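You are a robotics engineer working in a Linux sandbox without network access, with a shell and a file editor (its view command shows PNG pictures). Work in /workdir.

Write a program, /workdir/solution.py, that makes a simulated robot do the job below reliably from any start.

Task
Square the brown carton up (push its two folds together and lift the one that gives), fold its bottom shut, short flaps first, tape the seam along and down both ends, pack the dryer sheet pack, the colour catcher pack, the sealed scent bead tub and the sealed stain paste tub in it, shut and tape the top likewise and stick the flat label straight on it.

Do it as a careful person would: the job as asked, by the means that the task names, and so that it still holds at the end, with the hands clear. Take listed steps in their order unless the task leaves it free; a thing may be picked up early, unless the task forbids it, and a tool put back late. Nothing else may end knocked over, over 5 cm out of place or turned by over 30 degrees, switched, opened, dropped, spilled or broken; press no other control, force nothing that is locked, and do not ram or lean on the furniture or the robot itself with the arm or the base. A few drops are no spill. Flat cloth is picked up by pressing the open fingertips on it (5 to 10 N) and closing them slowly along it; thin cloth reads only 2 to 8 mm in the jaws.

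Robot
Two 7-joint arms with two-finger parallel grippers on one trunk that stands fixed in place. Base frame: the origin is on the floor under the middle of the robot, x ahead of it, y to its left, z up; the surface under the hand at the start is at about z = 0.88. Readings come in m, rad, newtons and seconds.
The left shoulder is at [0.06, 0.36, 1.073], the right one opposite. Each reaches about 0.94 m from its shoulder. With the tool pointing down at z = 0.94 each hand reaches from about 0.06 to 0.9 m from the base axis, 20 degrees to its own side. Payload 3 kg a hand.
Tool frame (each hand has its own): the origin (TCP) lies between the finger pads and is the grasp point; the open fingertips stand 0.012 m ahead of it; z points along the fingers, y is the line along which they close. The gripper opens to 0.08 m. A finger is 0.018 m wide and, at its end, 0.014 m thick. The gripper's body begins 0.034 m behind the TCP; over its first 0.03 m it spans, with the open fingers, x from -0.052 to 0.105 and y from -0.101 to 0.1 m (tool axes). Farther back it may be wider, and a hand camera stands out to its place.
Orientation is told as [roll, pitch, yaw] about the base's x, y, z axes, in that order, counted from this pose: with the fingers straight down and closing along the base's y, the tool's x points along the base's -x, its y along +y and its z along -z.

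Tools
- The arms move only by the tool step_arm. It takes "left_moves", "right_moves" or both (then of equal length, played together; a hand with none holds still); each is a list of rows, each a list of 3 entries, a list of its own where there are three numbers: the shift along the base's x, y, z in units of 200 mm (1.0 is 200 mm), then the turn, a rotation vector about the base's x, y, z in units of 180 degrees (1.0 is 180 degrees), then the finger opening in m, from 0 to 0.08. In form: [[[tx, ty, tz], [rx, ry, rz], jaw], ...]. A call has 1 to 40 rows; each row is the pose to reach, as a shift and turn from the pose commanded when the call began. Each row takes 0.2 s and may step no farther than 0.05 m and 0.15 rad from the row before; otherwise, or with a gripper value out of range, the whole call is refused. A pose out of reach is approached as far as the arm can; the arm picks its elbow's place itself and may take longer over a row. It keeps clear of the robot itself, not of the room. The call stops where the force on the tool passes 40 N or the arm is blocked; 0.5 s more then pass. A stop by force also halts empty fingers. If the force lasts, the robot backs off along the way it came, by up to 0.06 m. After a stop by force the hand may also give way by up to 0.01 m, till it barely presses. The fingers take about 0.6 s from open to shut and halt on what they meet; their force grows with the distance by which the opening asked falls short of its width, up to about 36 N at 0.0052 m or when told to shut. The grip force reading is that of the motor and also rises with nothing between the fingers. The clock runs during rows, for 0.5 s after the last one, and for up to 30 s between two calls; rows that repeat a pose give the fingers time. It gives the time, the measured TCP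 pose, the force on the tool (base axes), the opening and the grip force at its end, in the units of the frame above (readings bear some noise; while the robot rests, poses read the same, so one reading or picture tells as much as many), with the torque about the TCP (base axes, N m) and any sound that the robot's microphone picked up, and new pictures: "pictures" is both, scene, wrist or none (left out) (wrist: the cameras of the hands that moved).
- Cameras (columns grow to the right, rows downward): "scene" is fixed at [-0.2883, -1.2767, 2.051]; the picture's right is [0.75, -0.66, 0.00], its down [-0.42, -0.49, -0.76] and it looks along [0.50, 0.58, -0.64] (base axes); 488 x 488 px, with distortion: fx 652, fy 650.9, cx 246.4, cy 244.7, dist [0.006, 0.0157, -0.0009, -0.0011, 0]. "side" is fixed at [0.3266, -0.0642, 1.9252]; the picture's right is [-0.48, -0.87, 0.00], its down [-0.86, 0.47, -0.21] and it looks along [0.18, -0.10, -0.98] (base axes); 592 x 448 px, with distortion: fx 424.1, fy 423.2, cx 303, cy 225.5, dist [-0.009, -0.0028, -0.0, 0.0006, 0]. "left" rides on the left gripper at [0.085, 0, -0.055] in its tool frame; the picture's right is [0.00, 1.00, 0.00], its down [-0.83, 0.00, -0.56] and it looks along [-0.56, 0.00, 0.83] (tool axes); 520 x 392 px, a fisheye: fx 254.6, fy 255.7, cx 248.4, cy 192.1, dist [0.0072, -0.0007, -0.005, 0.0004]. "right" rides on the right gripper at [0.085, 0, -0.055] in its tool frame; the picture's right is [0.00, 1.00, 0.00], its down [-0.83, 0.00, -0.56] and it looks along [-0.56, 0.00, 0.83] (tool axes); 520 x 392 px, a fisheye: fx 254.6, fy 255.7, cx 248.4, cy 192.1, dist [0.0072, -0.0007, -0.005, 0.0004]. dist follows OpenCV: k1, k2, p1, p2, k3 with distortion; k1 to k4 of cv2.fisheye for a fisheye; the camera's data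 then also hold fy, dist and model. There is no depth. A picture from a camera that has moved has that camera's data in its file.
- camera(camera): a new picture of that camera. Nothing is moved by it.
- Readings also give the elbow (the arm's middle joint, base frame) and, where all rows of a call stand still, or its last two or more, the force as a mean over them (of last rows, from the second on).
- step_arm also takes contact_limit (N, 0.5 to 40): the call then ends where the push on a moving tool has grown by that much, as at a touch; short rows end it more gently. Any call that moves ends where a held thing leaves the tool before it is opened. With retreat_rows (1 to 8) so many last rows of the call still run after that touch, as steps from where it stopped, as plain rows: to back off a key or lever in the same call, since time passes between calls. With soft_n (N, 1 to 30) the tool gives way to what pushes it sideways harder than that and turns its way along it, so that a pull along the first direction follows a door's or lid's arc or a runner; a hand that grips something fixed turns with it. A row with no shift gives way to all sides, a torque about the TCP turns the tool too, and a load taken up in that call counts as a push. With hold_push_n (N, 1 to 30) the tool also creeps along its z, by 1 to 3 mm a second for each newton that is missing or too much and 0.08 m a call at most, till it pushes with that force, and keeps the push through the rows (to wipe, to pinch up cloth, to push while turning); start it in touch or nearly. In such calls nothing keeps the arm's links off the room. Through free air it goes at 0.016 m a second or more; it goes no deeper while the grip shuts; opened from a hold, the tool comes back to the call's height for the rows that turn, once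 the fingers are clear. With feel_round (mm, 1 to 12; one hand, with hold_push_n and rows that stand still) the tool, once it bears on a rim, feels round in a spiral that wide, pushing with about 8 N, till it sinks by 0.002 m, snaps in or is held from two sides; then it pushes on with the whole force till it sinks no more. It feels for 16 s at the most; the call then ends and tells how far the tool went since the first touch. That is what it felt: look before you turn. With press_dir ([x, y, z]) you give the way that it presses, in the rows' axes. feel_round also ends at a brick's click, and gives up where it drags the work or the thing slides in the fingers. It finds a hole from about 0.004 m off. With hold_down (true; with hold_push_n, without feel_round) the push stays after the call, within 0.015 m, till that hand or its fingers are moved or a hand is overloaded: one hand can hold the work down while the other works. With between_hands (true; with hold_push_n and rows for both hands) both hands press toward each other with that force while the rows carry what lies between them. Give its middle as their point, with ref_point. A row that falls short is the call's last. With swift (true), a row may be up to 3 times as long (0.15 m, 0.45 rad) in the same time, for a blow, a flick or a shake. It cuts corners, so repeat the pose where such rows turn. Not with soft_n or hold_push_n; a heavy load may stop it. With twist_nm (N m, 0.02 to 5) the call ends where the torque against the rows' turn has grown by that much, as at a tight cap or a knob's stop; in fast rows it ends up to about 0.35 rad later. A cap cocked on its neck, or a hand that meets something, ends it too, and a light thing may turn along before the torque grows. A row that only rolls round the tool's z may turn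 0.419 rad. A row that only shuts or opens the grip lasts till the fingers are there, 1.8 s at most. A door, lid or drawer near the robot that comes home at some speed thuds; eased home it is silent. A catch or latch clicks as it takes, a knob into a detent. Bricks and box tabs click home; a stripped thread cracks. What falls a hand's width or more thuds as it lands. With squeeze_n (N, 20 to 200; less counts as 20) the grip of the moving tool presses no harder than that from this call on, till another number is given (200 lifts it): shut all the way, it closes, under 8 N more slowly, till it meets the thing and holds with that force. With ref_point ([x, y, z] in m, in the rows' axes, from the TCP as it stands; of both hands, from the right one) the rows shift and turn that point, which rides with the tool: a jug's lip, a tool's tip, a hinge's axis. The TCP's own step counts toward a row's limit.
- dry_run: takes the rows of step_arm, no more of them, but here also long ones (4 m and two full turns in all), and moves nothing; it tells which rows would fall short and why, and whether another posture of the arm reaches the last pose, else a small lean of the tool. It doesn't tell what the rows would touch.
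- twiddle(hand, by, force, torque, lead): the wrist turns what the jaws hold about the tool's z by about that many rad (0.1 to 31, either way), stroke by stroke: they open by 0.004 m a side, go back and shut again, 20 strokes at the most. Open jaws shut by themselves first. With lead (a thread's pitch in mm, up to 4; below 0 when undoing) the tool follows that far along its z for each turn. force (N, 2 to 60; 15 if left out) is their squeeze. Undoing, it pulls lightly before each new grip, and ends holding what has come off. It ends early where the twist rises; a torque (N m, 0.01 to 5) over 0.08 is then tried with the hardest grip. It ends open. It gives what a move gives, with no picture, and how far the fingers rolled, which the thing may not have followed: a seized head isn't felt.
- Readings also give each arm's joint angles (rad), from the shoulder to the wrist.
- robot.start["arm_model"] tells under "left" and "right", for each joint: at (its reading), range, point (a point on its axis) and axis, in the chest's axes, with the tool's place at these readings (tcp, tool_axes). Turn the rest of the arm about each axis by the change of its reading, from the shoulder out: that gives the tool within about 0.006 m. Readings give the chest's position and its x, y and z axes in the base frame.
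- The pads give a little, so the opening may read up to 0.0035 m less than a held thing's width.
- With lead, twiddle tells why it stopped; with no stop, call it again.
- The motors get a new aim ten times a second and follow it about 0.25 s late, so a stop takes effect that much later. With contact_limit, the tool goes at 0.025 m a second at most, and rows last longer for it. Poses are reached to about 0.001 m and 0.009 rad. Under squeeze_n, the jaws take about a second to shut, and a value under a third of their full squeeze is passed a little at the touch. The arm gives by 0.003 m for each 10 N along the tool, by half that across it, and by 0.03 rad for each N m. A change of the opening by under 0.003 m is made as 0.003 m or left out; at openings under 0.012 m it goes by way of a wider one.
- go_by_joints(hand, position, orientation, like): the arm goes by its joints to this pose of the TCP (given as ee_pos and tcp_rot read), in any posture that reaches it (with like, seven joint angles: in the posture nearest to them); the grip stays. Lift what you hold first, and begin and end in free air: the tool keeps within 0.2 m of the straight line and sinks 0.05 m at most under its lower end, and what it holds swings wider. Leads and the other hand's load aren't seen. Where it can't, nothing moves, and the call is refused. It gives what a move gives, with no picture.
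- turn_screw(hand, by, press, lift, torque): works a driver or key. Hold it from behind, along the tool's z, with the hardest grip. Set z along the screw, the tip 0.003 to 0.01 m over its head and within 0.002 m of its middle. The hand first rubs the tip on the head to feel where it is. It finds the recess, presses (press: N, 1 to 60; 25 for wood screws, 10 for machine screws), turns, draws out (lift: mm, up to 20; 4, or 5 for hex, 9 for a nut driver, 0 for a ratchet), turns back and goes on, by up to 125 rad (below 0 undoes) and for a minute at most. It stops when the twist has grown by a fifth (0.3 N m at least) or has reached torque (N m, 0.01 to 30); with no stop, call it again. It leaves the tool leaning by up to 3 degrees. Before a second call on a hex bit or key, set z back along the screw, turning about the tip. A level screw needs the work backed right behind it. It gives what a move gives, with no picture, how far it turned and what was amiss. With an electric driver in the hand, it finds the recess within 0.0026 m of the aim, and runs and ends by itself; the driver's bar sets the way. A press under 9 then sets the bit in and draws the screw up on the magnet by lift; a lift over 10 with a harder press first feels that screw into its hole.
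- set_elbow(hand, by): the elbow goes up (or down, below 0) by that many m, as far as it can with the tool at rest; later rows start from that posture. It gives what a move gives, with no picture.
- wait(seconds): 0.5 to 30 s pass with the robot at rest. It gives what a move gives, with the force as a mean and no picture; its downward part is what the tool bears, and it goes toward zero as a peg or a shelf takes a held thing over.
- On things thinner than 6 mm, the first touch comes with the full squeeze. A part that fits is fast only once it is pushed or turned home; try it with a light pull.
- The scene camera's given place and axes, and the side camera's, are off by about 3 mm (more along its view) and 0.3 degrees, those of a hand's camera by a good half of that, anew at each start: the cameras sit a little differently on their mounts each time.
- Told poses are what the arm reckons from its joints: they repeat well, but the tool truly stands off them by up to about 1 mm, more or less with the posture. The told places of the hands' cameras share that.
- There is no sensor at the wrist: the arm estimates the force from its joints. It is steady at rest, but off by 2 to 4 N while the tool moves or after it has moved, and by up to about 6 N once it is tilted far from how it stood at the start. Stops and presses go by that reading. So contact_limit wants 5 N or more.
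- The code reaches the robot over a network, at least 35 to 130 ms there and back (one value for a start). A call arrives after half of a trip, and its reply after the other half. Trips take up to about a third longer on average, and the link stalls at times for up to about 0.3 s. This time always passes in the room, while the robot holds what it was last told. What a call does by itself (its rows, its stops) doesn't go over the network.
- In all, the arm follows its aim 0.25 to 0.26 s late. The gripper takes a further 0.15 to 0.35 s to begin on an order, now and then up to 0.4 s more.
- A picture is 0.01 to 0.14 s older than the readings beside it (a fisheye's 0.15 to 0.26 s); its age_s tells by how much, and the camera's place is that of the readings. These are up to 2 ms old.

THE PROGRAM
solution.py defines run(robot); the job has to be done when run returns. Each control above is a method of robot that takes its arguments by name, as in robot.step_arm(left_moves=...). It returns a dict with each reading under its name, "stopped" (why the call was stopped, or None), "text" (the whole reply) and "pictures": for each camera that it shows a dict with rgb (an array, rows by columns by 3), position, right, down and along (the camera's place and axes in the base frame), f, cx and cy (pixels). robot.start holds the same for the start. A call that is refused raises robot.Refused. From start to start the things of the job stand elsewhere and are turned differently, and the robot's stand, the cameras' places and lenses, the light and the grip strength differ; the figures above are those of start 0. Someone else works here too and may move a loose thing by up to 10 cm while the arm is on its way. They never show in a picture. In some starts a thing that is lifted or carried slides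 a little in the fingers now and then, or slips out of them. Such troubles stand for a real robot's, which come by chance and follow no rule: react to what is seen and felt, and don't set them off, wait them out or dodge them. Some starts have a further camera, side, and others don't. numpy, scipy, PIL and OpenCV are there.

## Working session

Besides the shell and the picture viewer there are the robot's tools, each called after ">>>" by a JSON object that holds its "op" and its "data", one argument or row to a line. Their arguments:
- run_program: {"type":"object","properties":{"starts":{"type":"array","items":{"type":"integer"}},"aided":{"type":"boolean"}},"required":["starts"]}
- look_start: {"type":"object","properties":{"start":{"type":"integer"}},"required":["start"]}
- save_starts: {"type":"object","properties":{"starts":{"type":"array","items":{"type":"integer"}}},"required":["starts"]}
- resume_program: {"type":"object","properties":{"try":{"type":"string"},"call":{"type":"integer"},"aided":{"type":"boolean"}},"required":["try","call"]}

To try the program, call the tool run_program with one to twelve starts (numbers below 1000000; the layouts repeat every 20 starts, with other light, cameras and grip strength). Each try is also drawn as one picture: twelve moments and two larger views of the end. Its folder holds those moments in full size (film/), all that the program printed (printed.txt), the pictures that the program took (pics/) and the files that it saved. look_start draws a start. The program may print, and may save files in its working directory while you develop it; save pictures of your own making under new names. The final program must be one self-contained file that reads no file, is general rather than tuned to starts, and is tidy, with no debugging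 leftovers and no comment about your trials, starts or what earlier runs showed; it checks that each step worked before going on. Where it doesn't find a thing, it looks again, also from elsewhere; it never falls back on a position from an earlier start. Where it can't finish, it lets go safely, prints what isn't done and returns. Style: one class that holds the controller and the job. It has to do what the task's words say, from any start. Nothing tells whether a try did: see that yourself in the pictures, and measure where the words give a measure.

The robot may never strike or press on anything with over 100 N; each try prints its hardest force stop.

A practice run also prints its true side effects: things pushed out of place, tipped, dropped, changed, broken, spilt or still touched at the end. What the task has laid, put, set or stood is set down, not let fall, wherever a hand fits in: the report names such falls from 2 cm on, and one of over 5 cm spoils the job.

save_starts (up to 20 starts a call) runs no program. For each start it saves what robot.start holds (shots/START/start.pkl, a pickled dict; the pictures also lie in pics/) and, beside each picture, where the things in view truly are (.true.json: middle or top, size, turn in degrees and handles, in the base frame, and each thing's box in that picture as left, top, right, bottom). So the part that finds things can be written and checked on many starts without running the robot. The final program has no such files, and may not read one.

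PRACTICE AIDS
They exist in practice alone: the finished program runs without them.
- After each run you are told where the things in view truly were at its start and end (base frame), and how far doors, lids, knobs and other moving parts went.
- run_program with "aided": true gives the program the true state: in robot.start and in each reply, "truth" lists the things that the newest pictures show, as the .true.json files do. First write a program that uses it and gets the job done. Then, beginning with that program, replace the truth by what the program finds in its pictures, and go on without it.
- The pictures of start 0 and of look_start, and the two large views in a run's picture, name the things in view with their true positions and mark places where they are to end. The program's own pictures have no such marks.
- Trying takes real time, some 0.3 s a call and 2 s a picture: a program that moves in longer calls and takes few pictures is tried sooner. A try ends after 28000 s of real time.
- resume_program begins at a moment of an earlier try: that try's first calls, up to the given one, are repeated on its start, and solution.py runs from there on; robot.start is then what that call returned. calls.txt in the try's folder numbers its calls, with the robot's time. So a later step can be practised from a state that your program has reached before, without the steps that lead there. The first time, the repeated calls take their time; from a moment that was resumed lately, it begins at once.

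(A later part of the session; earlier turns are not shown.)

```bash
cd /workdir; cat > showtruth.py <<'E'
import json,sys,glob
for s in range(20):
    th={}
    for f in glob.glob(f'shots/{s}/pics/*.true.json'):
        for t in json.load(open(f))['things']:
            th[t['name']]=t
    print('--',s)
    for n,t in th.items():
        if s>0 and ('flap' in n or 'wall' in n): continue
        print('  ',n,{k:v for k,v in t.items() if k not in('name','box')})
E
python3 showtruth.py; python3 -c "import numpy,scipy,cv2,PIL;print(numpy.__version__,scipy.__version__,cv2.__version__)"; python3 -c "import mujoco"; python3 -c "import matplotlib"; which gcc g++
```

```text
-- 0
   brown carton {'centre': [0.586, -0.267, 0.882], 'size': [0.21, 0.091, 0.004], 'yaw': -86.0, 'tilt': 0, 'foot_top_z': [0.88, 0.884]}
   dryer sheet pack {'centre': [0.57, 0.075, 0.917], 'size': [0.075, 0.036, 0.05], 'yaw': -90.0, 'tilt': 0, 'foot_top_z': [0.892, 0.942]}
   brown carton inside {'top': [0.547, -0.27, 0.976], 'size': [0.198, 0.173], 'yaw': -86.0}
   colour catcher pack {'centre': [0.57, -0.035, 0.915], 'size': [0.07, 0.032, 0.046], 'yaw': -90.0, 'tilt': 0, 'foot_top_z': [0.892, 0.938]}
   sealed scent bead tub {'centre': [0.49, 0.075, 0.916], 'size': [0.049, 0.049, 0.048], 'yaw': -90.0, 'tilt': 0, 'foot_top_z': [0.892, 0.94]}
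   sealed stain paste tub {'centre': [0.49, -0.035, 0.912], 'size': [0.053, 0.053, 0.04], 'yaw': -90.0, 'tilt': 0, 'foot_top_z': [0.892, 0.932]}
   flat label {'centre': [0.69, 0.02, 0.967], 'size': [0.091, 0.114, 0.0], 'yaw': -90.0, 'tilt': 0, 'foot_top_z': [0.966, 0.968]}
   supplies work board {'centre': [0.615, 0.02, 0.886], 'size': [0.22, 0.34, 0.012], 'yaw': -90.0, 'tilt': 0, 'foot_top_z': [0.88, 0.892]}
   brown carton back bottom flap {'centre': [0.506, -0.458, 0.892], 'handles': [[0.47, -0.495, 0.892]], 'moves': 'turns', 'axis': [0.07, -1.0, 0.0], 'pivot': [0.553, -0.455, 0.892], 'now': 0.0, 'shut_open': [90.0, 0.0]}
   brown carton left bottom flap {'centre': [0.497, -0.261, 0.889], 'handles': [[0.46, -0.293, 0.89]], 'moves': 'turns', 'axis': [0.07, -1.0, 0.03], 'pivot': [0.544, -0.258, 0.889], 'now': 0.0, 'shut_open': [90.0, 0.0]}
   brown carton front bottom flap {'centre': [0.494, -0.274, 0.882], 'handles': [[0.453, -0.242, 0.882]], 'moves': 'turns', 'axis': [-0.07, 1.0, 0.0], 'pivot': [0.54, -0.27, 0.882], 'now': 0.0, 'shut_open': [90.0, 0.0]}
   brown carton right bottom flap {'centre': [0.511, -0.47, 0.885], 'handles': [[0.471, -0.443, 0.884]], 'moves': 'turns', 'axis': [-0.07, 1.0, -0.03], 'pivot': [0.558, -0.467, 0.885], 'now': -0.0, 'shut_open': [90.0, 0.0]}
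   label feeder {'centre': [0.716, 0.02, 0.929], 'size': [0.12, 0.118, 0.075], 'yaw': -90.0, 'tilt': 0, 'foot_top_z': [0.892, 0.967]}
   brown carton back wall {'centre': [0.599, -0.452, 0.892], 'moves': 'turns', 'axis': [-1.0, -0.07, 0.0], 'pivot': [0.606, -0.556, 0.89], 'now': 178.0, 'shut_open': [90.0, 0.0]}
   brown carton left wall {'centre': [0.585, -0.255, 0.889], 'moves': 'turns', 'axis': [-1.0, -0.07, 0.0], 'pivot': [0.592, -0.347, 0.89], 'now': 2.0, 'shut_open': [90.0, 0.0]}
   brown carton right wall {'centre': [0.6, -0.465, 0.885], 'moves': 'turns', 'axis': [-1.0, -0.07, 0.0], 'pivot': [0.593, -0.372, 0.883], 'now': 2.0, 'shut_open': [90.0, 0.0]}
-- 1
   brown carton {'centre': [0.474, -0.219, 0.882], 'size': [0.21, 0.091, 0.004], 'yaw': -95.0, 'tilt': 0, 'foot_top_z': [0.88, 0.884]}
   dryer sheet pack {'centre': [0.47, 0.125, 0.917], 'size': [0.075, 0.036, 0.05], 'yaw': -90.0, 'tilt': 0, 'foot_top_z': [0.892, 0.942]}
   brown carton inside {'top': [0.435, -0.215, 0.976], 'size': [0.198, 0.173], 'yaw': -95.0}
   colour catcher pack {'centre': [0.47, 0.015, 0.915], 'size': [0.07, 0.032, 0.046], 'yaw': -90.0, 'tilt': 0, 'foot_top_z': [0.892, 0.938]}
   sealed scent bead tub {'centre': [0.39, 0.125, 0.916], 'size': [0.049, 0.049, 0.048], 'yaw': -90.0, 'tilt': 0, 'foot_top_z': [0.892, 0.94]}
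   sealed stain paste tub {'centre': [0.39, 0.015, 0.912], 'size': [0.053, 0.053, 0.04], 'yaw': -90.0, 'tilt': 0, 'foot_top_z': [0.892, 0.932]}
   flat label {'centre': [0.59, 0.07, 0.967], 'size': [0.091, 0.114, 0.0], 'yaw': -90.0, 'tilt': 0, 'foot_top_z': [0.966, 0.968]}
   label feeder {'centre': [0.616, 0.07, 0.929], 'size': [0.12, 0.118, 0.075], 'yaw': -90.0, 'tilt': 0, 'foot_top_z': [0.892, 0.967]}
   carton leaflet {'centre': [0.756, -0.266, 1.013], 'size': [0.42, 0.193, 0.265], 'yaw': -90.0, 'tilt': 0, 'foot_top_z': [0.88, 1.145]}
   supplies work board {'centre': [0.515, 0.07, 0.886], 'size': [0.22, 0.34, 0.012], 'yaw': -90.0, 'tilt': 0, 'foot_top_z': [0.88, 0.892]}
-- 2
   brown carton {'centre': [0.535, -0.235, 0.882], 'size': [0.21, 0.091, 0.004], 'yaw': -90.0, 'tilt': 0, 'foot_top_z': [0.88, 0.883]}
   dryer sheet pack {'centre': [0.52, 0.075, 0.917], 'size': [0.075, 0.036, 0.05], 'yaw': -90.0, 'tilt': 0, 'foot_top_z': [0.892, 0.942]}
   brown carton inside {'top': [0.495, -0.235, 0.976], 'size': [0.198, 0.173], 'yaw': -90.0}
   colour catcher pack {'centre': [0.52, -0.035, 0.915], 'size': [0.07, 0.032, 0.046], 'yaw': -90.0, 'tilt': 0, 'foot_top_z': [0.892, 0.938]}
   sealed scent bead tub {'centre': [0.44, 0.075, 0.916], 'size': [0.049, 0.049, 0.048], 'yaw': -90.0, 'tilt': 0, 'foot_top_z': [0.892, 0.94]}
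   sealed stain paste tub {'centre': [0.44, -0.035, 0.912], 'size': [0.053, 0.053, 0.04], 'yaw': -90.0, 'tilt': 0, 'foot_top_z': [0.892, 0.932]}
   flat label {'centre': [0.64, 0.02, 0.967], 'size': [0.091, 0.114, 0.0], 'yaw': -90.0, 'tilt': 0, 'foot_top_z': [0.966, 0.968]}
   label feeder {'centre': [0.666, 0.02, 0.929], 'size': [0.12, 0.118, 0.075], 'yaw': -90.0, 'tilt': 0, 'foot_top_z': [0.892, 0.967]}
   red tape gun {'centre': [0.549, -0.65, 0.921], 'size': [0.307, 0.125, 0.058], 'yaw': 0.0, 'tilt': 0, 'foot_top_z': [0.892, 0.95], 'handles': [[0.455, -0.667, 0.921]]}
   supplies work board {'centre': [0.565, 0.02, 0.886], 'size': [0.22, 0.34, 0.012], 'yaw': -90.0, 'tilt': 0, 'foot_top_z': [0.88, 0.892]}
-- 3
   brown carton {'centre': [0.581, -0.13, 0.882], 'size': [0.21, 0.091, 0.004], 'yaw': -94.0, 'tilt': 0, 'foot_top_z': [0.88, 0.884]}
   dryer sheet pack {'centre': [0.584, 0.227, 0.917], 'size': [0.075, 0.036, 0.05], 'yaw': -90.0, 'tilt': 0, 'foot_top_z': [0.892, 0.942]}
   brown carton inside {'top': [0.541, -0.128, 0.976], 'size': [0.198, 0.173], 'yaw': -94.0}
   colour catcher pack {'centre': [0.583, 0.117, 0.915], 'size': [0.07, 0.032, 0.046], 'yaw': -90.0, 'tilt': 0, 'foot_top_z': [0.892, 0.938]}
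   sealed scent bead tub {'centre': [0.504, 0.227, 0.916], 'size': [0.049, 0.049, 0.048], 'yaw': -90.0, 'tilt': 0, 'foot_top_z': [0.892, 0.94]}
   sealed stain paste tub {'centre': [0.503, 0.117, 0.912], 'size': [0.053, 0.053, 0.04], 'yaw': -90.0, 'tilt': 0, 'foot_top_z': [0.892, 0.932]}
   flat label {'centre': [0.703, 0.171, 0.967], 'size': [0.091, 0.114, 0.0], 'yaw': -90.0, 'tilt': 0, 'foot_top_z': [0.966, 0.968]}
   supplies work board {'centre': [0.628, 0.171, 0.886], 'size': [0.22, 0.34, 0.012], 'yaw': -90.0, 'tilt': 0, 'foot_top_z': [0.88, 0.892]}
   label feeder {'centre': [0.729, 0.171, 0.929], 'size': [0.12, 0.118, 0.075], 'yaw': -90.0, 'tilt': 0, 'foot_top_z': [0.892, 0.967]}
   weighing tray {'centre': [0.73, 0.52, 0.886], 'size': [0.25, 0.175, 0.012], 'yaw': -90.0, 'tilt': 0, 'foot_top_z': [0.88, 0.892]}
-- 4
   brown carton {'centre': [0.437, -0.205, 0.882], 'size': [0.21, 0.091, 0.004], 'yaw': -78.0, 'tilt': 0, 'foot_top_z': [0.88, 0.883]}
   dryer sheet pack {'centre': [0.47, 0.125, 0.917], 'size': [0.075, 0.036, 0.05], 'yaw': -90.0, 'tilt': 0, 'foot_top_z': [0.892, 0.942]}
   brown carton inside {'top': [0.398, -0.213, 0.976], 'size': [0.198, 0.173], 'yaw': -78.0}
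   colour catcher pack {'centre': [0.47, 0.015, 0.915], 'size': [0.07, 0.032, 0.046], 'yaw': -90.0, 'tilt': 0, 'foot_top_z': [0.892, 0.938]}
   sealed scent bead tub {'centre': [0.39, 0.125, 0.916], 'size': [0.049, 0.049, 0.048], 'yaw': -90.0, 'tilt': 0, 'foot_top_z': [0.892, 0.94]}
   sealed stain paste tub {'centre': [0.39, 0.015, 0.912], 'size': [0.053, 0.053, 0.04], 'yaw': -90.0, 'tilt': 0, 'foot_top_z': [0.892, 0.932]}
   flat label {'centre': [0.59, 0.07, 0.967], 'size': [0.091, 0.114, 0.0], 'yaw': -90.0, 'tilt': 0, 'foot_top_z': [0.966, 0.968]}
   label feeder {'centre': [0.616, 0.07, 0.929], 'size': [0.12, 0.118, 0.075], 'yaw': -90.0, 'tilt': 0, 'foot_top_z': [0.892, 0.967]}
   carton leaflet {'centre': [0.756, -0.266, 1.013], 'size': [0.42, 0.193, 0.265], 'yaw': -90.0, 'tilt': 0, 'foot_top_z': [0.88, 1.145]}
-- 5
   brown carton {'centre': [0.582, -0.219, 0.882], 'size': [0.21, 0.091, 0.004], 'yaw': -97.0, 'tilt': 0, 'foot_top_z': [0.88, 0.884]}
   dryer sheet pack {'centre': [0.57, 0.125, 0.917], 'size': [0.075, 0.036, 0.05], 'yaw': -90.0, 'tilt': 0, 'foot_top_z': [0.892, 0.942]}
   brown carton inside {'top': [0.543, -0.214, 0.976], 'size': [0.198, 0.173], 'yaw': -97.0}
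   colour catcher pack {'centre': [0.57, 0.015, 0.915], 'size': [0.07, 0.032, 0.046], 'yaw': -90.0, 'tilt': 0, 'foot_top_z': [0.892, 0.938]}
   sealed scent bead tub {'centre': [0.49, 0.125, 0.916], 'size': [0.049, 0.049, 0.048], 'yaw': -90.0, 'tilt': 0, 'foot_top_z': [0.892, 0.94]}
   sealed stain paste tub {'centre': [0.49, 0.015, 0.912], 'size': [0.053, 0.053, 0.04], 'yaw': -90.0, 'tilt': 0, 'foot_top_z': [0.892, 0.932]}
   flat label {'centre': [0.69, 0.07, 0.967], 'size': [0.091, 0.114, 0.0], 'yaw': -90.0, 'tilt': 0, 'foot_top_z': [0.966, 0.968]}
   label feeder {'centre': [0.716, 0.07, 0.929], 'size': [0.12, 0.118, 0.075], 'yaw': -90.0, 'tilt': 0, 'foot_top_z': [0.892, 0.967]}
   supplies work board {'centre': [0.615, 0.07, 0.886], 'size': [0.22, 0.34, 0.012], 'yaw': -90.0, 'tilt': 0, 'foot_top_z': [0.88, 0.892]}
-- 6
   brown carton {'centre': [0.521, -0.093, 0.882], 'size': [0.21, 0.091, 0.004], 'yaw': -81.0, 'tilt': 0, 'foot_top_z': [0.88, 0.883]}
   dryer sheet pack {'centre': [0.52, 0.225, 0.917], 'size': [0.075, 0.036, 0.05], 'yaw': -90.0, 'tilt': 0, 'foot_top_z': [0.892, 0.942]}
   brown carton inside {'top': [0.482, -0.099, 0.976], 'size': [0.198, 0.173], 'yaw': -81.0}
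   colour catcher pack {'centre': [0.52, 0.115, 0.915], 'size': [0.07, 0.032, 0.046], 'yaw': -90.0, 'tilt': 0, 'foot_top_z': [0.892, 0.938]}
   sealed scent bead tub {'centre': [0.44, 0.225, 0.916], 'size': [0.049, 0.049, 0.048], 'yaw': -90.0, 'tilt': 0, 'foot_top_z': [0.892, 0.94]}
   sealed stain paste tub {'centre': [0.44, 0.115, 0.912], 'size': [0.053, 0.053, 0.04], 'yaw': -90.0, 'tilt': 0, 'foot_top_z': [0.892, 0.932]}
   flat label {'centre': [0.64, 0.17, 0.967], 'size': [0.091, 0.114, 0.0], 'yaw': -90.0, 'tilt': 0, 'foot_top_z': [0.966, 0.968]}
   label feeder {'centre': [0.666, 0.17, 0.929], 'size': [0.12, 0.118, 0.075], 'yaw': -90.0, 'tilt': 0, 'foot_top_z': [0.892, 0.967]}
   carton leaflet {'centre': [0.806, -0.166, 1.013], 'size': [0.42, 0.193, 0.265], 'yaw': -90.0, 'tilt': 0, 'foot_top_z': [0.88, 1.145]}
   supplies work board {'centre': [0.565, 0.17, 0.886], 'size': [0.22, 0.34, 0.012], 'yaw': -90.0, 'tilt': 0, 'foot_top_z': [0.88, 0.892]}
-- 7
   brown carton {'centre': [0.463, -0.067, 0.882], 'size': [0.21, 0.091, 0.004], 'yaw': -89.0, 'tilt': 0, 'foot_top_z': [0.88, 0.883]}
   dryer sheet pack {'centre': [0.47, 0.225, 0.917], 'size': [0.075, 0.036, 0.05], 'yaw': -90.0, 'tilt': 0, 'foot_top_z': [0.892, 0.942]}
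   brown carton inside {'top': [0.423, -0.067, 0.976], 'size': [0.198, 0.173], 'yaw': -89.0}
   colour catcher pack {'centre': [0.47, 0.115, 0.915], 'size': [0.07, 0.032, 0.046], 'yaw': -90.0, 'tilt': 0, 'foot_top_z': [0.892, 0.938]}
   sealed scent bead tub {'centre': [0.39, 0.225, 0.916], 'size': [0.049, 0.049, 0.048], 'yaw': -90.0, 'tilt': 0, 'foot_top_z': [0.892, 0.94]}
   sealed stain paste tub {'centre': [0.39, 0.115, 0.912], 'size': [0.053, 0.053, 0.04], 'yaw': -90.0, 'tilt': 0, 'foot_top_z': [0.892, 0.932]}
   flat label {'centre': [0.59, 0.17, 0.967], 'size': [0.091, 0.114, 0.0], 'yaw': -90.0, 'tilt': 0, 'foot_top_z': [0.966, 0.968]}
   supplies work board {'centre': [0.515, 0.17, 0.886], 'size': [0.22, 0.34, 0.012], 'yaw': -90.0, 'tilt': 0, 'foot_top_z': [0.88, 0.892]}
   carton leaflet {'centre': [0.756, -0.166, 1.013], 'size': [0.42, 0.193, 0.265], 'yaw': -90.0, 'tilt': 0, 'foot_top_z': [0.88, 1.145]}
   label feeder {'centre': [0.616, 0.17, 0.929], 'size': [0.12, 0.118, 0.075], 'yaw': -90.0, 'tilt': 0, 'foot_top_z': [0.892, 0.967]}
-- 8
   brown carton {'centre': [0.654, -0.091, 0.882], 'size': [0.21, 0.091, 0.004], 'yaw': -88.0, 'tilt': 0, 'foot_top_z': [0.88, 0.883]}
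   dryer sheet pack {'centre': [0.62, 0.225, 0.917], 'size': [0.075, 0.036, 0.05], 'yaw': -90.0, 'tilt': 0, 'foot_top_z': [0.892, 0.942]}
   brown carton inside {'top': [0.614, -0.092, 0.976], 'size': [0.198, 0.173], 'yaw': -88.0}
   colour catcher pack {'centre': [0.62, 0.115, 0.915], 'size': [0.07, 0.032, 0.046], 'yaw': -90.0, 'tilt': 0, 'foot_top_z': [0.892, 0.938]}
   sealed scent bead tub {'centre': [0.54, 0.225, 0.916], 'size': [0.049, 0.049, 0.048], 'yaw': -90.0, 'tilt': 0, 'foot_top_z': [0.892, 0.94]}
   sealed stain paste tub {'centre': [0.54, 0.115, 0.912], 'size': [0.053, 0.053, 0.04], 'yaw': -90.0, 'tilt': 0, 'foot_top_z': [0.892, 0.932]}
   flat label {'centre': [0.74, 0.17, 0.967], 'size': [0.091, 0.114, 0.0], 'yaw': -90.0, 'tilt': 0, 'foot_top_z': [0.966, 0.968]}
   label feeder {'centre': [0.766, 0.17, 0.929], 'size': [0.12, 0.118, 0.075], 'yaw': -90.0, 'tilt': 0, 'foot_top_z': [0.892, 0.967]}
   supplies work board {'centre': [0.665, 0.17, 0.886], 'size': [0.22, 0.34, 0.012], 'yaw': -90.0, 'tilt': 0, 'foot_top_z': [0.88, 0.892]}
-- 9
   brown carton {'centre': [0.608, -0.086, 0.882], 'size': [0.21, 0.091, 0.004], 'yaw': -85.0, 'tilt': 0, 'foot_top_z': [0.88, 0.883]}
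   dryer sheet pack {'centre': [0.637, 0.229, 0.917], 'size': [0.075, 0.036, 0.05], 'yaw': -90.0, 'tilt': 0, 'foot_top_z': [0.892, 0.942]}
   brown carton inside {'top': [0.568, -0.089, 0.976], 'size': [0.198, 0.173], 'yaw': -85.0}
   colour catcher pack {'centre': [0.636, 0.119, 0.915], 'size': [0.07, 0.032, 0.046], 'yaw': -90.0, 'tilt': 0, 'foot_top_z': [0.892, 0.938]}
   sealed scent bead tub {'centre': [0.557, 0.229, 0.916], 'size': [0.049, 0.049, 0.048], 'yaw': -90.0, 'tilt': 0, 'foot_top_z': [0.892, 0.94]}
   sealed stain paste tub {'centre': [0.556, 0.119, 0.912], 'size': [0.053, 0.053, 0.04], 'yaw': -90.0, 'tilt': 0, 'foot_top_z': [0.892, 0.932]}
   flat label {'centre': [0.757, 0.173, 0.967], 'size': [0.091, 0.114, 0.0], 'yaw': -90.0, 'tilt': 0, 'foot_top_z': [0.966, 0.968]}
   supplies work board {'centre': [0.682, 0.174, 0.886], 'size': [0.22, 0.34, 0.012], 'yaw': -90.0, 'tilt': 0, 'foot_top_z': [0.88, 0.892]}
   label feeder {'centre': [0.783, 0.173, 0.929], 'size': [0.12, 0.118, 0.075], 'yaw': -90.0, 'tilt': 0, 'foot_top_z': [0.892, 0.967]}
-- 10
   brown carton {'centre': [0.525, -0.226, 0.882], 'size': [0.21, 0.091, 0.004], 'yaw': -97.0, 'tilt': 0, 'foot_top_z': [0.88, 0.884]}
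   dryer sheet pack {'centre': [0.52, 0.125, 0.917], 'size': [0.075, 0.036, 0.05], 'yaw': -90.0, 'tilt': 0, 'foot_top_z': [0.892, 0.942]}
   brown carton inside {'top': [0.486, -0.221, 0.976], 'size': [0.198, 0.173], 'yaw': -97.0}
   colour catcher pack {'centre': [0.52, 0.015, 0.915], 'size': [0.07, 0.032, 0.046], 'yaw': -90.0, 'tilt': 0, 'foot_top_z': [0.892, 0.938]}
   sealed scent bead tub {'centre': [0.44, 0.125, 0.916], 'size': [0.049, 0.049, 0.048], 'yaw': -90.0, 'tilt': 0, 'foot_top_z': [0.892, 0.94]}
   sealed stain paste tub {'centre': [0.44, 0.015, 0.912], 'size': [0.053, 0.053, 0.04], 'yaw': -90.0, 'tilt': 0, 'foot_top_z': [0.892, 0.932]}
   flat label {'centre': [0.64, 0.07, 0.967], 'size': [0.091, 0.114, 0.0], 'yaw': -90.0, 'tilt': 0, 'foot_top_z': [0.966, 0.968]}
   label feeder {'centre': [0.666, 0.07, 0.929], 'size': [0.12, 0.118, 0.075], 'yaw': -90.0, 'tilt': 0, 'foot_top_z': [0.892, 0.967]}
   supplies work board {'centre': [0.565, 0.07, 0.886], 'size': [0.22, 0.34, 0.012], 'yaw': -90.0, 'tilt': 0, 'foot_top_z': [0.88, 0.892]}
-- 11
   brown carton {'centre': [0.553, -0.233, 0.882], 'size': [0.21, 0.091, 0.004], 'yaw': -89.0, 'tilt': 0, 'foot_top_z': [0.88, 0.883]}
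   dryer sheet pack {'centre': [0.52, 0.075, 0.917], 'size': [0.075, 0.036, 0.05], 'yaw': -90.0, 'tilt': 0, 'foot_top_z': [0.892, 0.942]}
   brown carton inside {'top': [0.513, -0.234, 0.976], 'size': [0.198, 0.173], 'yaw': -89.0}
   colour catcher pack {'centre': [0.52, -0.035, 0.915], 'size': [0.07, 0.032, 0.046], 'yaw': -90.0, 'tilt': 0, 'foot_top_z': [0.892, 0.938]}
   sealed scent bead tub {'centre': [0.44, 0.075, 0.916], 'size': [0.049, 0.049, 0.048], 'yaw': -90.0, 'tilt': 0, 'foot_top_z': [0.892, 0.94]}
   sealed stain paste tub {'centre': [0.44, -0.035, 0.912], 'size': [0.053, 0.053, 0.04], 'yaw': -90.0, 'tilt': 0, 'foot_top_z': [0.892, 0.932]}
   flat label {'centre': [0.64, 0.02, 0.967], 'size': [0.091, 0.114, 0.0], 'yaw': -90.0, 'tilt': 0, 'foot_top_z': [0.966, 0.968]}
   label feeder {'centre': [0.666, 0.02, 0.929], 'size': [0.12, 0.118, 0.075], 'yaw': -90.0, 'tilt': 0, 'foot_top_z': [0.892, 0.967]}
   supplies work board {'centre': [0.565, 0.02, 0.886], 'size': [0.22, 0.34, 0.012], 'yaw': -90.0, 'tilt': 0, 'foot_top_z': [0.88, 0.892]}
-- 12
   brown carton {'centre': [0.588, -0.122, 0.882], 'size': [0.21, 0.091, 0.004], 'yaw': -88.0, 'tilt': 0, 'foot_top_z': [0.88, 0.884]}
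   dryer sheet pack {'centre': [0.563, 0.227, 0.917], 'size': [0.075, 0.036, 0.05], 'yaw': -90.0, 'tilt': 0, 'foot_top_z': [0.892, 0.942]}
   brown carton inside {'top': [0.549, -0.124, 0.976], 'size': [0.198, 0.173], 'yaw': -88.0}
   colour catcher pack {'centre': [0.564, 0.117, 0.915], 'size': [0.07, 0.032, 0.046], 'yaw': -90.0, 'tilt': 0, 'foot_top_z': [0.892, 0.938]}
   sealed scent bead tub {'centre': [0.483, 0.227, 0.916], 'size': [0.049, 0.049, 0.048], 'yaw': -90.0, 'tilt': 0, 'foot_top_z': [0.892, 0.94]}
   sealed stain paste tub {'centre': [0.484, 0.117, 0.912], 'size': [0.053, 0.053, 0.04], 'yaw': -90.0, 'tilt': 0, 'foot_top_z': [0.892, 0.932]}
   flat label {'centre': [0.683, 0.173, 0.967], 'size': [0.091, 0.114, 0.0], 'yaw': -90.0, 'tilt': 0, 'foot_top_z': [0.966, 0.968]}
   supplies work board {'centre': [0.608, 0.173, 0.886], 'size': [0.22, 0.34, 0.012], 'yaw': -90.0, 'tilt': 0, 'foot_top_z': [0.88, 0.892]}
   label feeder {'centre': [0.709, 0.173, 0.929], 'size': [0.12, 0.118, 0.075], 'yaw': -90.0, 'tilt': 0, 'foot_top_z': [0.892, 0.967]}
-- 13
   brown carton {'centre': [0.504, -0.136, 0.882], 'size': [0.21, 0.091, 0.004], 'yaw': -95.0, 'tilt': 0, 'foot_top_z': [0.88, 0.883]}
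   dryer sheet pack {'centre': [0.511, 0.178, 0.917], 'size': [0.075, 0.036, 0.05], 'yaw': -90.0, 'tilt': 0, 'foot_top_z': [0.892, 0.942]}
   brown carton inside {'top': [0.465, -0.132, 0.976], 'size': [0.198, 0.173], 'yaw': -95.0}
   colour catcher pack {'centre': [0.511, 0.068, 0.915], 'size': [0.07, 0.032, 0.046], 'yaw': -90.0, 'tilt': 0, 'foot_top_z': [0.892, 0.938]}
   sealed scent bead tub {'centre': [0.431, 0.177, 0.916], 'size': [0.049, 0.049, 0.048], 'yaw': -90.0, 'tilt': 0, 'foot_top_z': [0.892, 0.94]}
   sealed stain paste tub {'centre': [0.431, 0.067, 0.912], 'size': [0.053, 0.053, 0.04], 'yaw': -90.0, 'tilt': 0, 'foot_top_z': [0.892, 0.932]}
   flat label {'centre': [0.631, 0.123, 0.967], 'size': [0.091, 0.114, 0.0], 'yaw': -90.0, 'tilt': 0, 'foot_top_z': [0.966, 0.968]}
   label feeder {'centre': [0.657, 0.123, 0.929], 'size': [0.12, 0.118, 0.075], 'yaw': -90.0, 'tilt': 0, 'foot_top_z': [0.892, 0.967]}
   supplies work board {'centre': [0.556, 0.123, 0.886], 'size': [0.22, 0.34, 0.012], 'yaw': -90.0, 'tilt': 0, 'foot_top_z': [0.88, 0.892]}
-- 14
   brown carton {'centre': [0.582, -0.022, 0.882], 'size': [0.21, 0.091, 0.004], 'yaw': -87.0, 'tilt': 0, 'foot_top_z': [0.88, 0.883]}
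   dryer sheet pack {'centre': [0.57, 0.275, 0.917], 'size': [0.075, 0.036, 0.05], 'yaw': -90.0, 'tilt': 0, 'foot_top_z': [0.892, 0.942]}
   brown carton inside {'top': [0.543, -0.024, 0.976], 'size': [0.198, 0.173], 'yaw': -87.0}
   colour catcher pack {'centre': [0.57, 0.165, 0.915], 'size': [0.07, 0.032, 0.046], 'yaw': -90.0, 'tilt': 0, 'foot_top_z': [0.892, 0.938]}
   sealed scent bead tub {'centre': [0.49, 0.275, 0.916], 'size': [0.049, 0.049, 0.048], 'yaw': -90.0, 'tilt': 0, 'foot_top_z': [0.892, 0.94]}
   sealed stain paste tub {'centre': [0.49, 0.165, 0.912], 'size': [0.053, 0.053, 0.04], 'yaw': -90.0, 'tilt': 0, 'foot_top_z': [0.892, 0.932]}
   flat label {'centre': [0.69, 0.22, 0.967], 'size': [0.091, 0.114, 0.0], 'yaw': -90.0, 'tilt': 0, 'foot_top_z': [0.966, 0.968]}
   supplies work board {'centre': [0.615, 0.22, 0.886], 'size': [0.22, 0.34, 0.012], 'yaw': -90.0, 'tilt': 0, 'foot_top_z': [0.88, 0.892]}
-- 15
   brown carton {'centre': [0.585, -0.135, 0.882], 'size': [0.21, 0.091, 0.004], 'yaw': -90.0, 'tilt': 0, 'foot_top_z': [0.88, 0.883]}
   dryer sheet pack {'centre': [0.57, 0.175, 0.917], 'size': [0.075, 0.036, 0.05], 'yaw': -90.0, 'tilt': 0, 'foot_top_z': [0.892, 0.942]}
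   brown carton inside {'top': [0.545, -0.135, 0.976], 'size': [0.198, 0.173], 'yaw': -90.0}
   colour catcher pack {'centre': [0.57, 0.065, 0.915], 'size': [0.07, 0.032, 0.046], 'yaw': -90.0, 'tilt': 0, 'foot_top_z': [0.892, 0.938]}
   sealed scent bead tub {'centre': [0.49, 0.175, 0.916], 'size': [0.049, 0.049, 0.048], 'yaw': -90.0, 'tilt': 0, 'foot_top_z': [0.892, 0.94]}
   sealed stain paste tub {'centre': [0.49, 0.065, 0.912], 'size': [0.053, 0.053, 0.04], 'yaw': -90.0, 'tilt': 0, 'foot_top_z': [0.892, 0.932]}
   flat label {'centre': [0.69, 0.12, 0.967], 'size': [0.091, 0.114, 0.0], 'yaw': -90.0, 'tilt': 0, 'foot_top_z': [0.966, 0.968]}
   carton leaflet {'centre': [0.856, -0.216, 1.013], 'size': [0.42, 0.193, 0.265], 'yaw': -90.0, 'tilt': 0, 'foot_top_z': [0.88, 1.145]}
   label feeder {'centre': [0.716, 0.12, 0.929], 'size': [0.12, 0.118, 0.075], 'yaw': -90.0, 'tilt': 0, 'foot_top_z': [0.892, 0.967]}
-- 16
   brown carton {'centre': [0.574, -0.225, 0.882], 'size': [0.21, 0.091, 0.004], 'yaw': -84.0, 'tilt': 0, 'foot_top_z': [0.88, 0.883]}
   dryer sheet pack {'centre': [0.57, 0.075, 0.917], 'size': [0.075, 0.036, 0.05], 'yaw': -90.0, 'tilt': 0, 'foot_top_z': [0.892, 0.942]}
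   brown carton inside {'top': [0.535, -0.23, 0.976], 'size': [0.198, 0.173], 'yaw': -84.0}
   colour catcher pack {'centre': [0.57, -0.035, 0.915], 'size': [0.07, 0.032, 0.046], 'yaw': -90.0, 'tilt': 0, 'foot_top_z': [0.892, 0.938]}
   sealed scent bead tub {'centre': [0.49, 0.075, 0.916], 'size': [0.049, 0.049, 0.048], 'yaw': -90.0, 'tilt': 0, 'foot_top_z': [0.892, 0.94]}
   sealed stain paste tub {'centre': [0.49, -0.035, 0.912], 'size': [0.053, 0.053, 0.04], 'yaw': -90.0, 'tilt': 0, 'foot_top_z': [0.892, 0.932]}
   flat label {'centre': [0.69, 0.02, 0.967], 'size': [0.091, 0.114, 0.0], 'yaw': -90.0, 'tilt': 0, 'foot_top_z': [0.966, 0.968]}
   label feeder {'centre': [0.716, 0.02, 0.929], 'size': [0.12, 0.118, 0.075], 'yaw': -90.0, 'tilt': 0, 'foot_top_z': [0.892, 0.967]}
   supplies work board {'centre': [0.615, 0.02, 0.886], 'size': [0.22, 0.34, 0.012], 'yaw': -90.0, 'tilt': 0, 'foot_top_z': [0.88, 0.892]}
   weighing tray {'centre': [0.73, 0.37, 0.886], 'size': [0.25, 0.175, 0.012], 'yaw': -90.0, 'tilt': 0, 'foot_top_z': [0.88, 0.892]}
-- 17
   brown carton {'centre': [0.543, -0.065, 0.882], 'size': [0.21, 0.091, 0.004], 'yaw': -87.0, 'tilt': 0, 'foot_top_z': [0.88, 0.883]}
   dryer sheet pack {'centre': [0.57, 0.225, 0.917], 'size': [0.075, 0.036, 0.05], 'yaw': -90.0, 'tilt': 0, 'foot_top_z': [0.892, 0.942]}
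   brown carton inside {'top': [0.504, -0.066, 0.976], 'size': [0.198, 0.173], 'yaw': -87.0}
   colour catcher pack {'centre': [0.57, 0.115, 0.915], 'size': [0.07, 0.032, 0.046], 'yaw': -90.0, 'tilt': 0, 'foot_top_z': [0.892, 0.938]}
   sealed scent bead tub {'centre': [0.49, 0.225, 0.916], 'size': [0.049, 0.049, 0.048], 'yaw': -90.0, 'tilt': 0, 'foot_top_z': [0.892, 0.94]}
   sealed stain paste tub {'centre': [0.49, 0.115, 0.912], 'size': [0.053, 0.053, 0.04], 'yaw': -90.0, 'tilt': 0, 'foot_top_z': [0.892, 0.932]}
   flat label {'centre': [0.69, 0.17, 0.967], 'size': [0.091, 0.114, 0.0], 'yaw': -90.0, 'tilt': 0, 'foot_top_z': [0.966, 0.968]}
   carton leaflet {'centre': [0.856, -0.166, 1.013], 'size': [0.42, 0.193, 0.265], 'yaw': -90.0, 'tilt': 0, 'foot_top_z': [0.88, 1.145]}
   supplies work board {'centre': [0.615, 0.17, 0.886], 'size': [0.22, 0.34, 0.012], 'yaw': -90.0, 'tilt': 0, 'foot_top_z': [0.88, 0.892]}
   label feeder {'centre': [0.716, 0.17, 0.929], 'size': [0.12, 0.118, 0.075], 'yaw': -90.0, 'tilt': 0, 'foot_top_z': [0.892, 0.967]}
-- 18
   brown carton {'centre': [0.485, -0.085, 0.882], 'size': [0.21, 0.091, 0.004], 'yaw': -90.0, 'tilt': 0, 'foot_top_z': [0.88, 0.883]}
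   dryer sheet pack {'centre': [0.47, 0.225, 0.917], 'size': [0.075, 0.036, 0.05], 'yaw': -90.0, 'tilt': 0, 'foot_top_z': [0.892, 0.942]}
   brown carton inside {'top': [0.445, -0.085, 0.976], 'size': [0.198, 0.173], 'yaw': -90.0}
   colour catcher pack {'centre': [0.47, 0.115, 0.915], 'size': [0.07, 0.032, 0.046], 'yaw': -90.0, 'tilt': 0, 'foot_top_z': [0.892, 0.938]}
   sealed scent bead tub {'centre': [0.39, 0.225, 0.916], 'size': [0.049, 0.049, 0.048], 'yaw': -90.0, 'tilt': 0, 'foot_top_z': [0.892, 0.94]}
   sealed stain paste tub {'centre': [0.39, 0.115, 0.912], 'size': [0.053, 0.053, 0.04], 'yaw': -90.0, 'tilt': 0, 'foot_top_z': [0.892, 0.932]}
   flat label {'centre': [0.59, 0.17, 0.967], 'size': [0.091, 0.114, 0.0], 'yaw': -90.0, 'tilt': 0, 'foot_top_z': [0.966, 0.968]}
   label feeder {'centre': [0.616, 0.17, 0.929], 'size': [0.12, 0.118, 0.075], 'yaw': -90.0, 'tilt': 0, 'foot_top_z': [0.892, 0.967]}
   carton leaflet {'centre': [0.756, -0.166, 1.013], 'size': [0.42, 0.193, 0.265], 'yaw': -90.0, 'tilt': 0, 'foot_top_z': [0.88, 1.145]}
   supplies work board {'centre': [0.515, 0.17, 0.886], 'size': [0.22, 0.34, 0.012], 'yaw': -90.0, 'tilt': 0, 'foot_top_z': [0.88, 0.892]}
-- 19
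   brown carton {'centre': [0.485, -0.085, 0.882], 'size': [0.21, 0.091, 0.004], 'yaw': -90.0, 'tilt': 0, 'foot_top_z': [0.88, 0.883]}
   dryer sheet pack {'centre': [0.47, 0.225, 0.917], 'size': [0.075, 0.036, 0.05], 'yaw': -90.0, 'tilt': 0, 'foot_top_z': [0.892, 0.942]}
   brown carton inside {'top': [0.445, -0.085, 0.976], 'size': [0.198, 0.173], 'yaw': -90.0}
   colour catcher pack {'centre': [0.47, 0.115, 0.915], 'size': [0.07, 0.032, 0.046], 'yaw': -90.0, 'tilt': 0, 'foot_top_z': [0.892, 0.938]}
   sealed scent bead tub {'centre': [0.39, 0.225, 0.916], 'size': [0.049, 0.049, 0.048], 'yaw': -90.0, 'tilt': 0, 'foot_top_z': [0.892, 0.94]}
   sealed stain paste tub {'centre': [0.39, 0.115, 0.912], 'size': [0.053, 0.053, 0.04], 'yaw': -90.0, 'tilt': 0, 'foot_top_z': [0.892, 0.932]}
   flat label {'centre': [0.59, 0.17, 0.967], 'size': [0.091, 0.114, 0.0], 'yaw': -90.0, 'tilt': 0, 'foot_top_z': [0.966, 0.968]}
   label feeder {'centre': [0.616, 0.17, 0.929], 'size': [0.12, 0.118, 0.075], 'yaw': -90.0, 'tilt': 0, 'foot_top_z': [0.892, 0.967]}
   carton leaflet {'centre': [0.756, -0.166, 1.013], 'size': [0.42, 0.193, 0.265], 'yaw': -90.0, 'tilt': 0, 'foot_top_z': [0.88, 1.145]}
   supplies work board {'centre': [0.515, 0.17, 0.886], 'size': [0.22, 0.34, 0.012], 'yaw': -90.0, 'tilt': 0, 'foot_top_z': [0.88, 0.892]}
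2.3.5 1.16.1 4.12.0Traceback (most recent call last):
  File "<string>", line 1, in <module>
    import matplotlib
ModuleNotFoundError: No module named 'matplotlib'
which: no gcc in (/usr/local/sbin:/usr/local/bin:/usr/sbin:/usr/bin:/sbin:/bin)
which: no g++ in (/usr/local/sbin:/usr/local/bin:/usr/sbin:/usr/bin:/sbin:/bin)
```

```bash
cd /workdir; mkdir -p v; python3 -c "
import pickle,cv2,numpy as np
for s in [0]:
    d=pickle.load(open(f'shots/{s}/start.pkl','rb'))
    for k,v in d['pictures'].items():
        cv2.imwrite(f'v/s{s}_{k}.png',cv2.resize(v['rgb'][:,:,::-1],None,fx=2.5,fy=2.5,interpolation=cv2.INTER_CUBIC))
"
```

```text
(no output)
```

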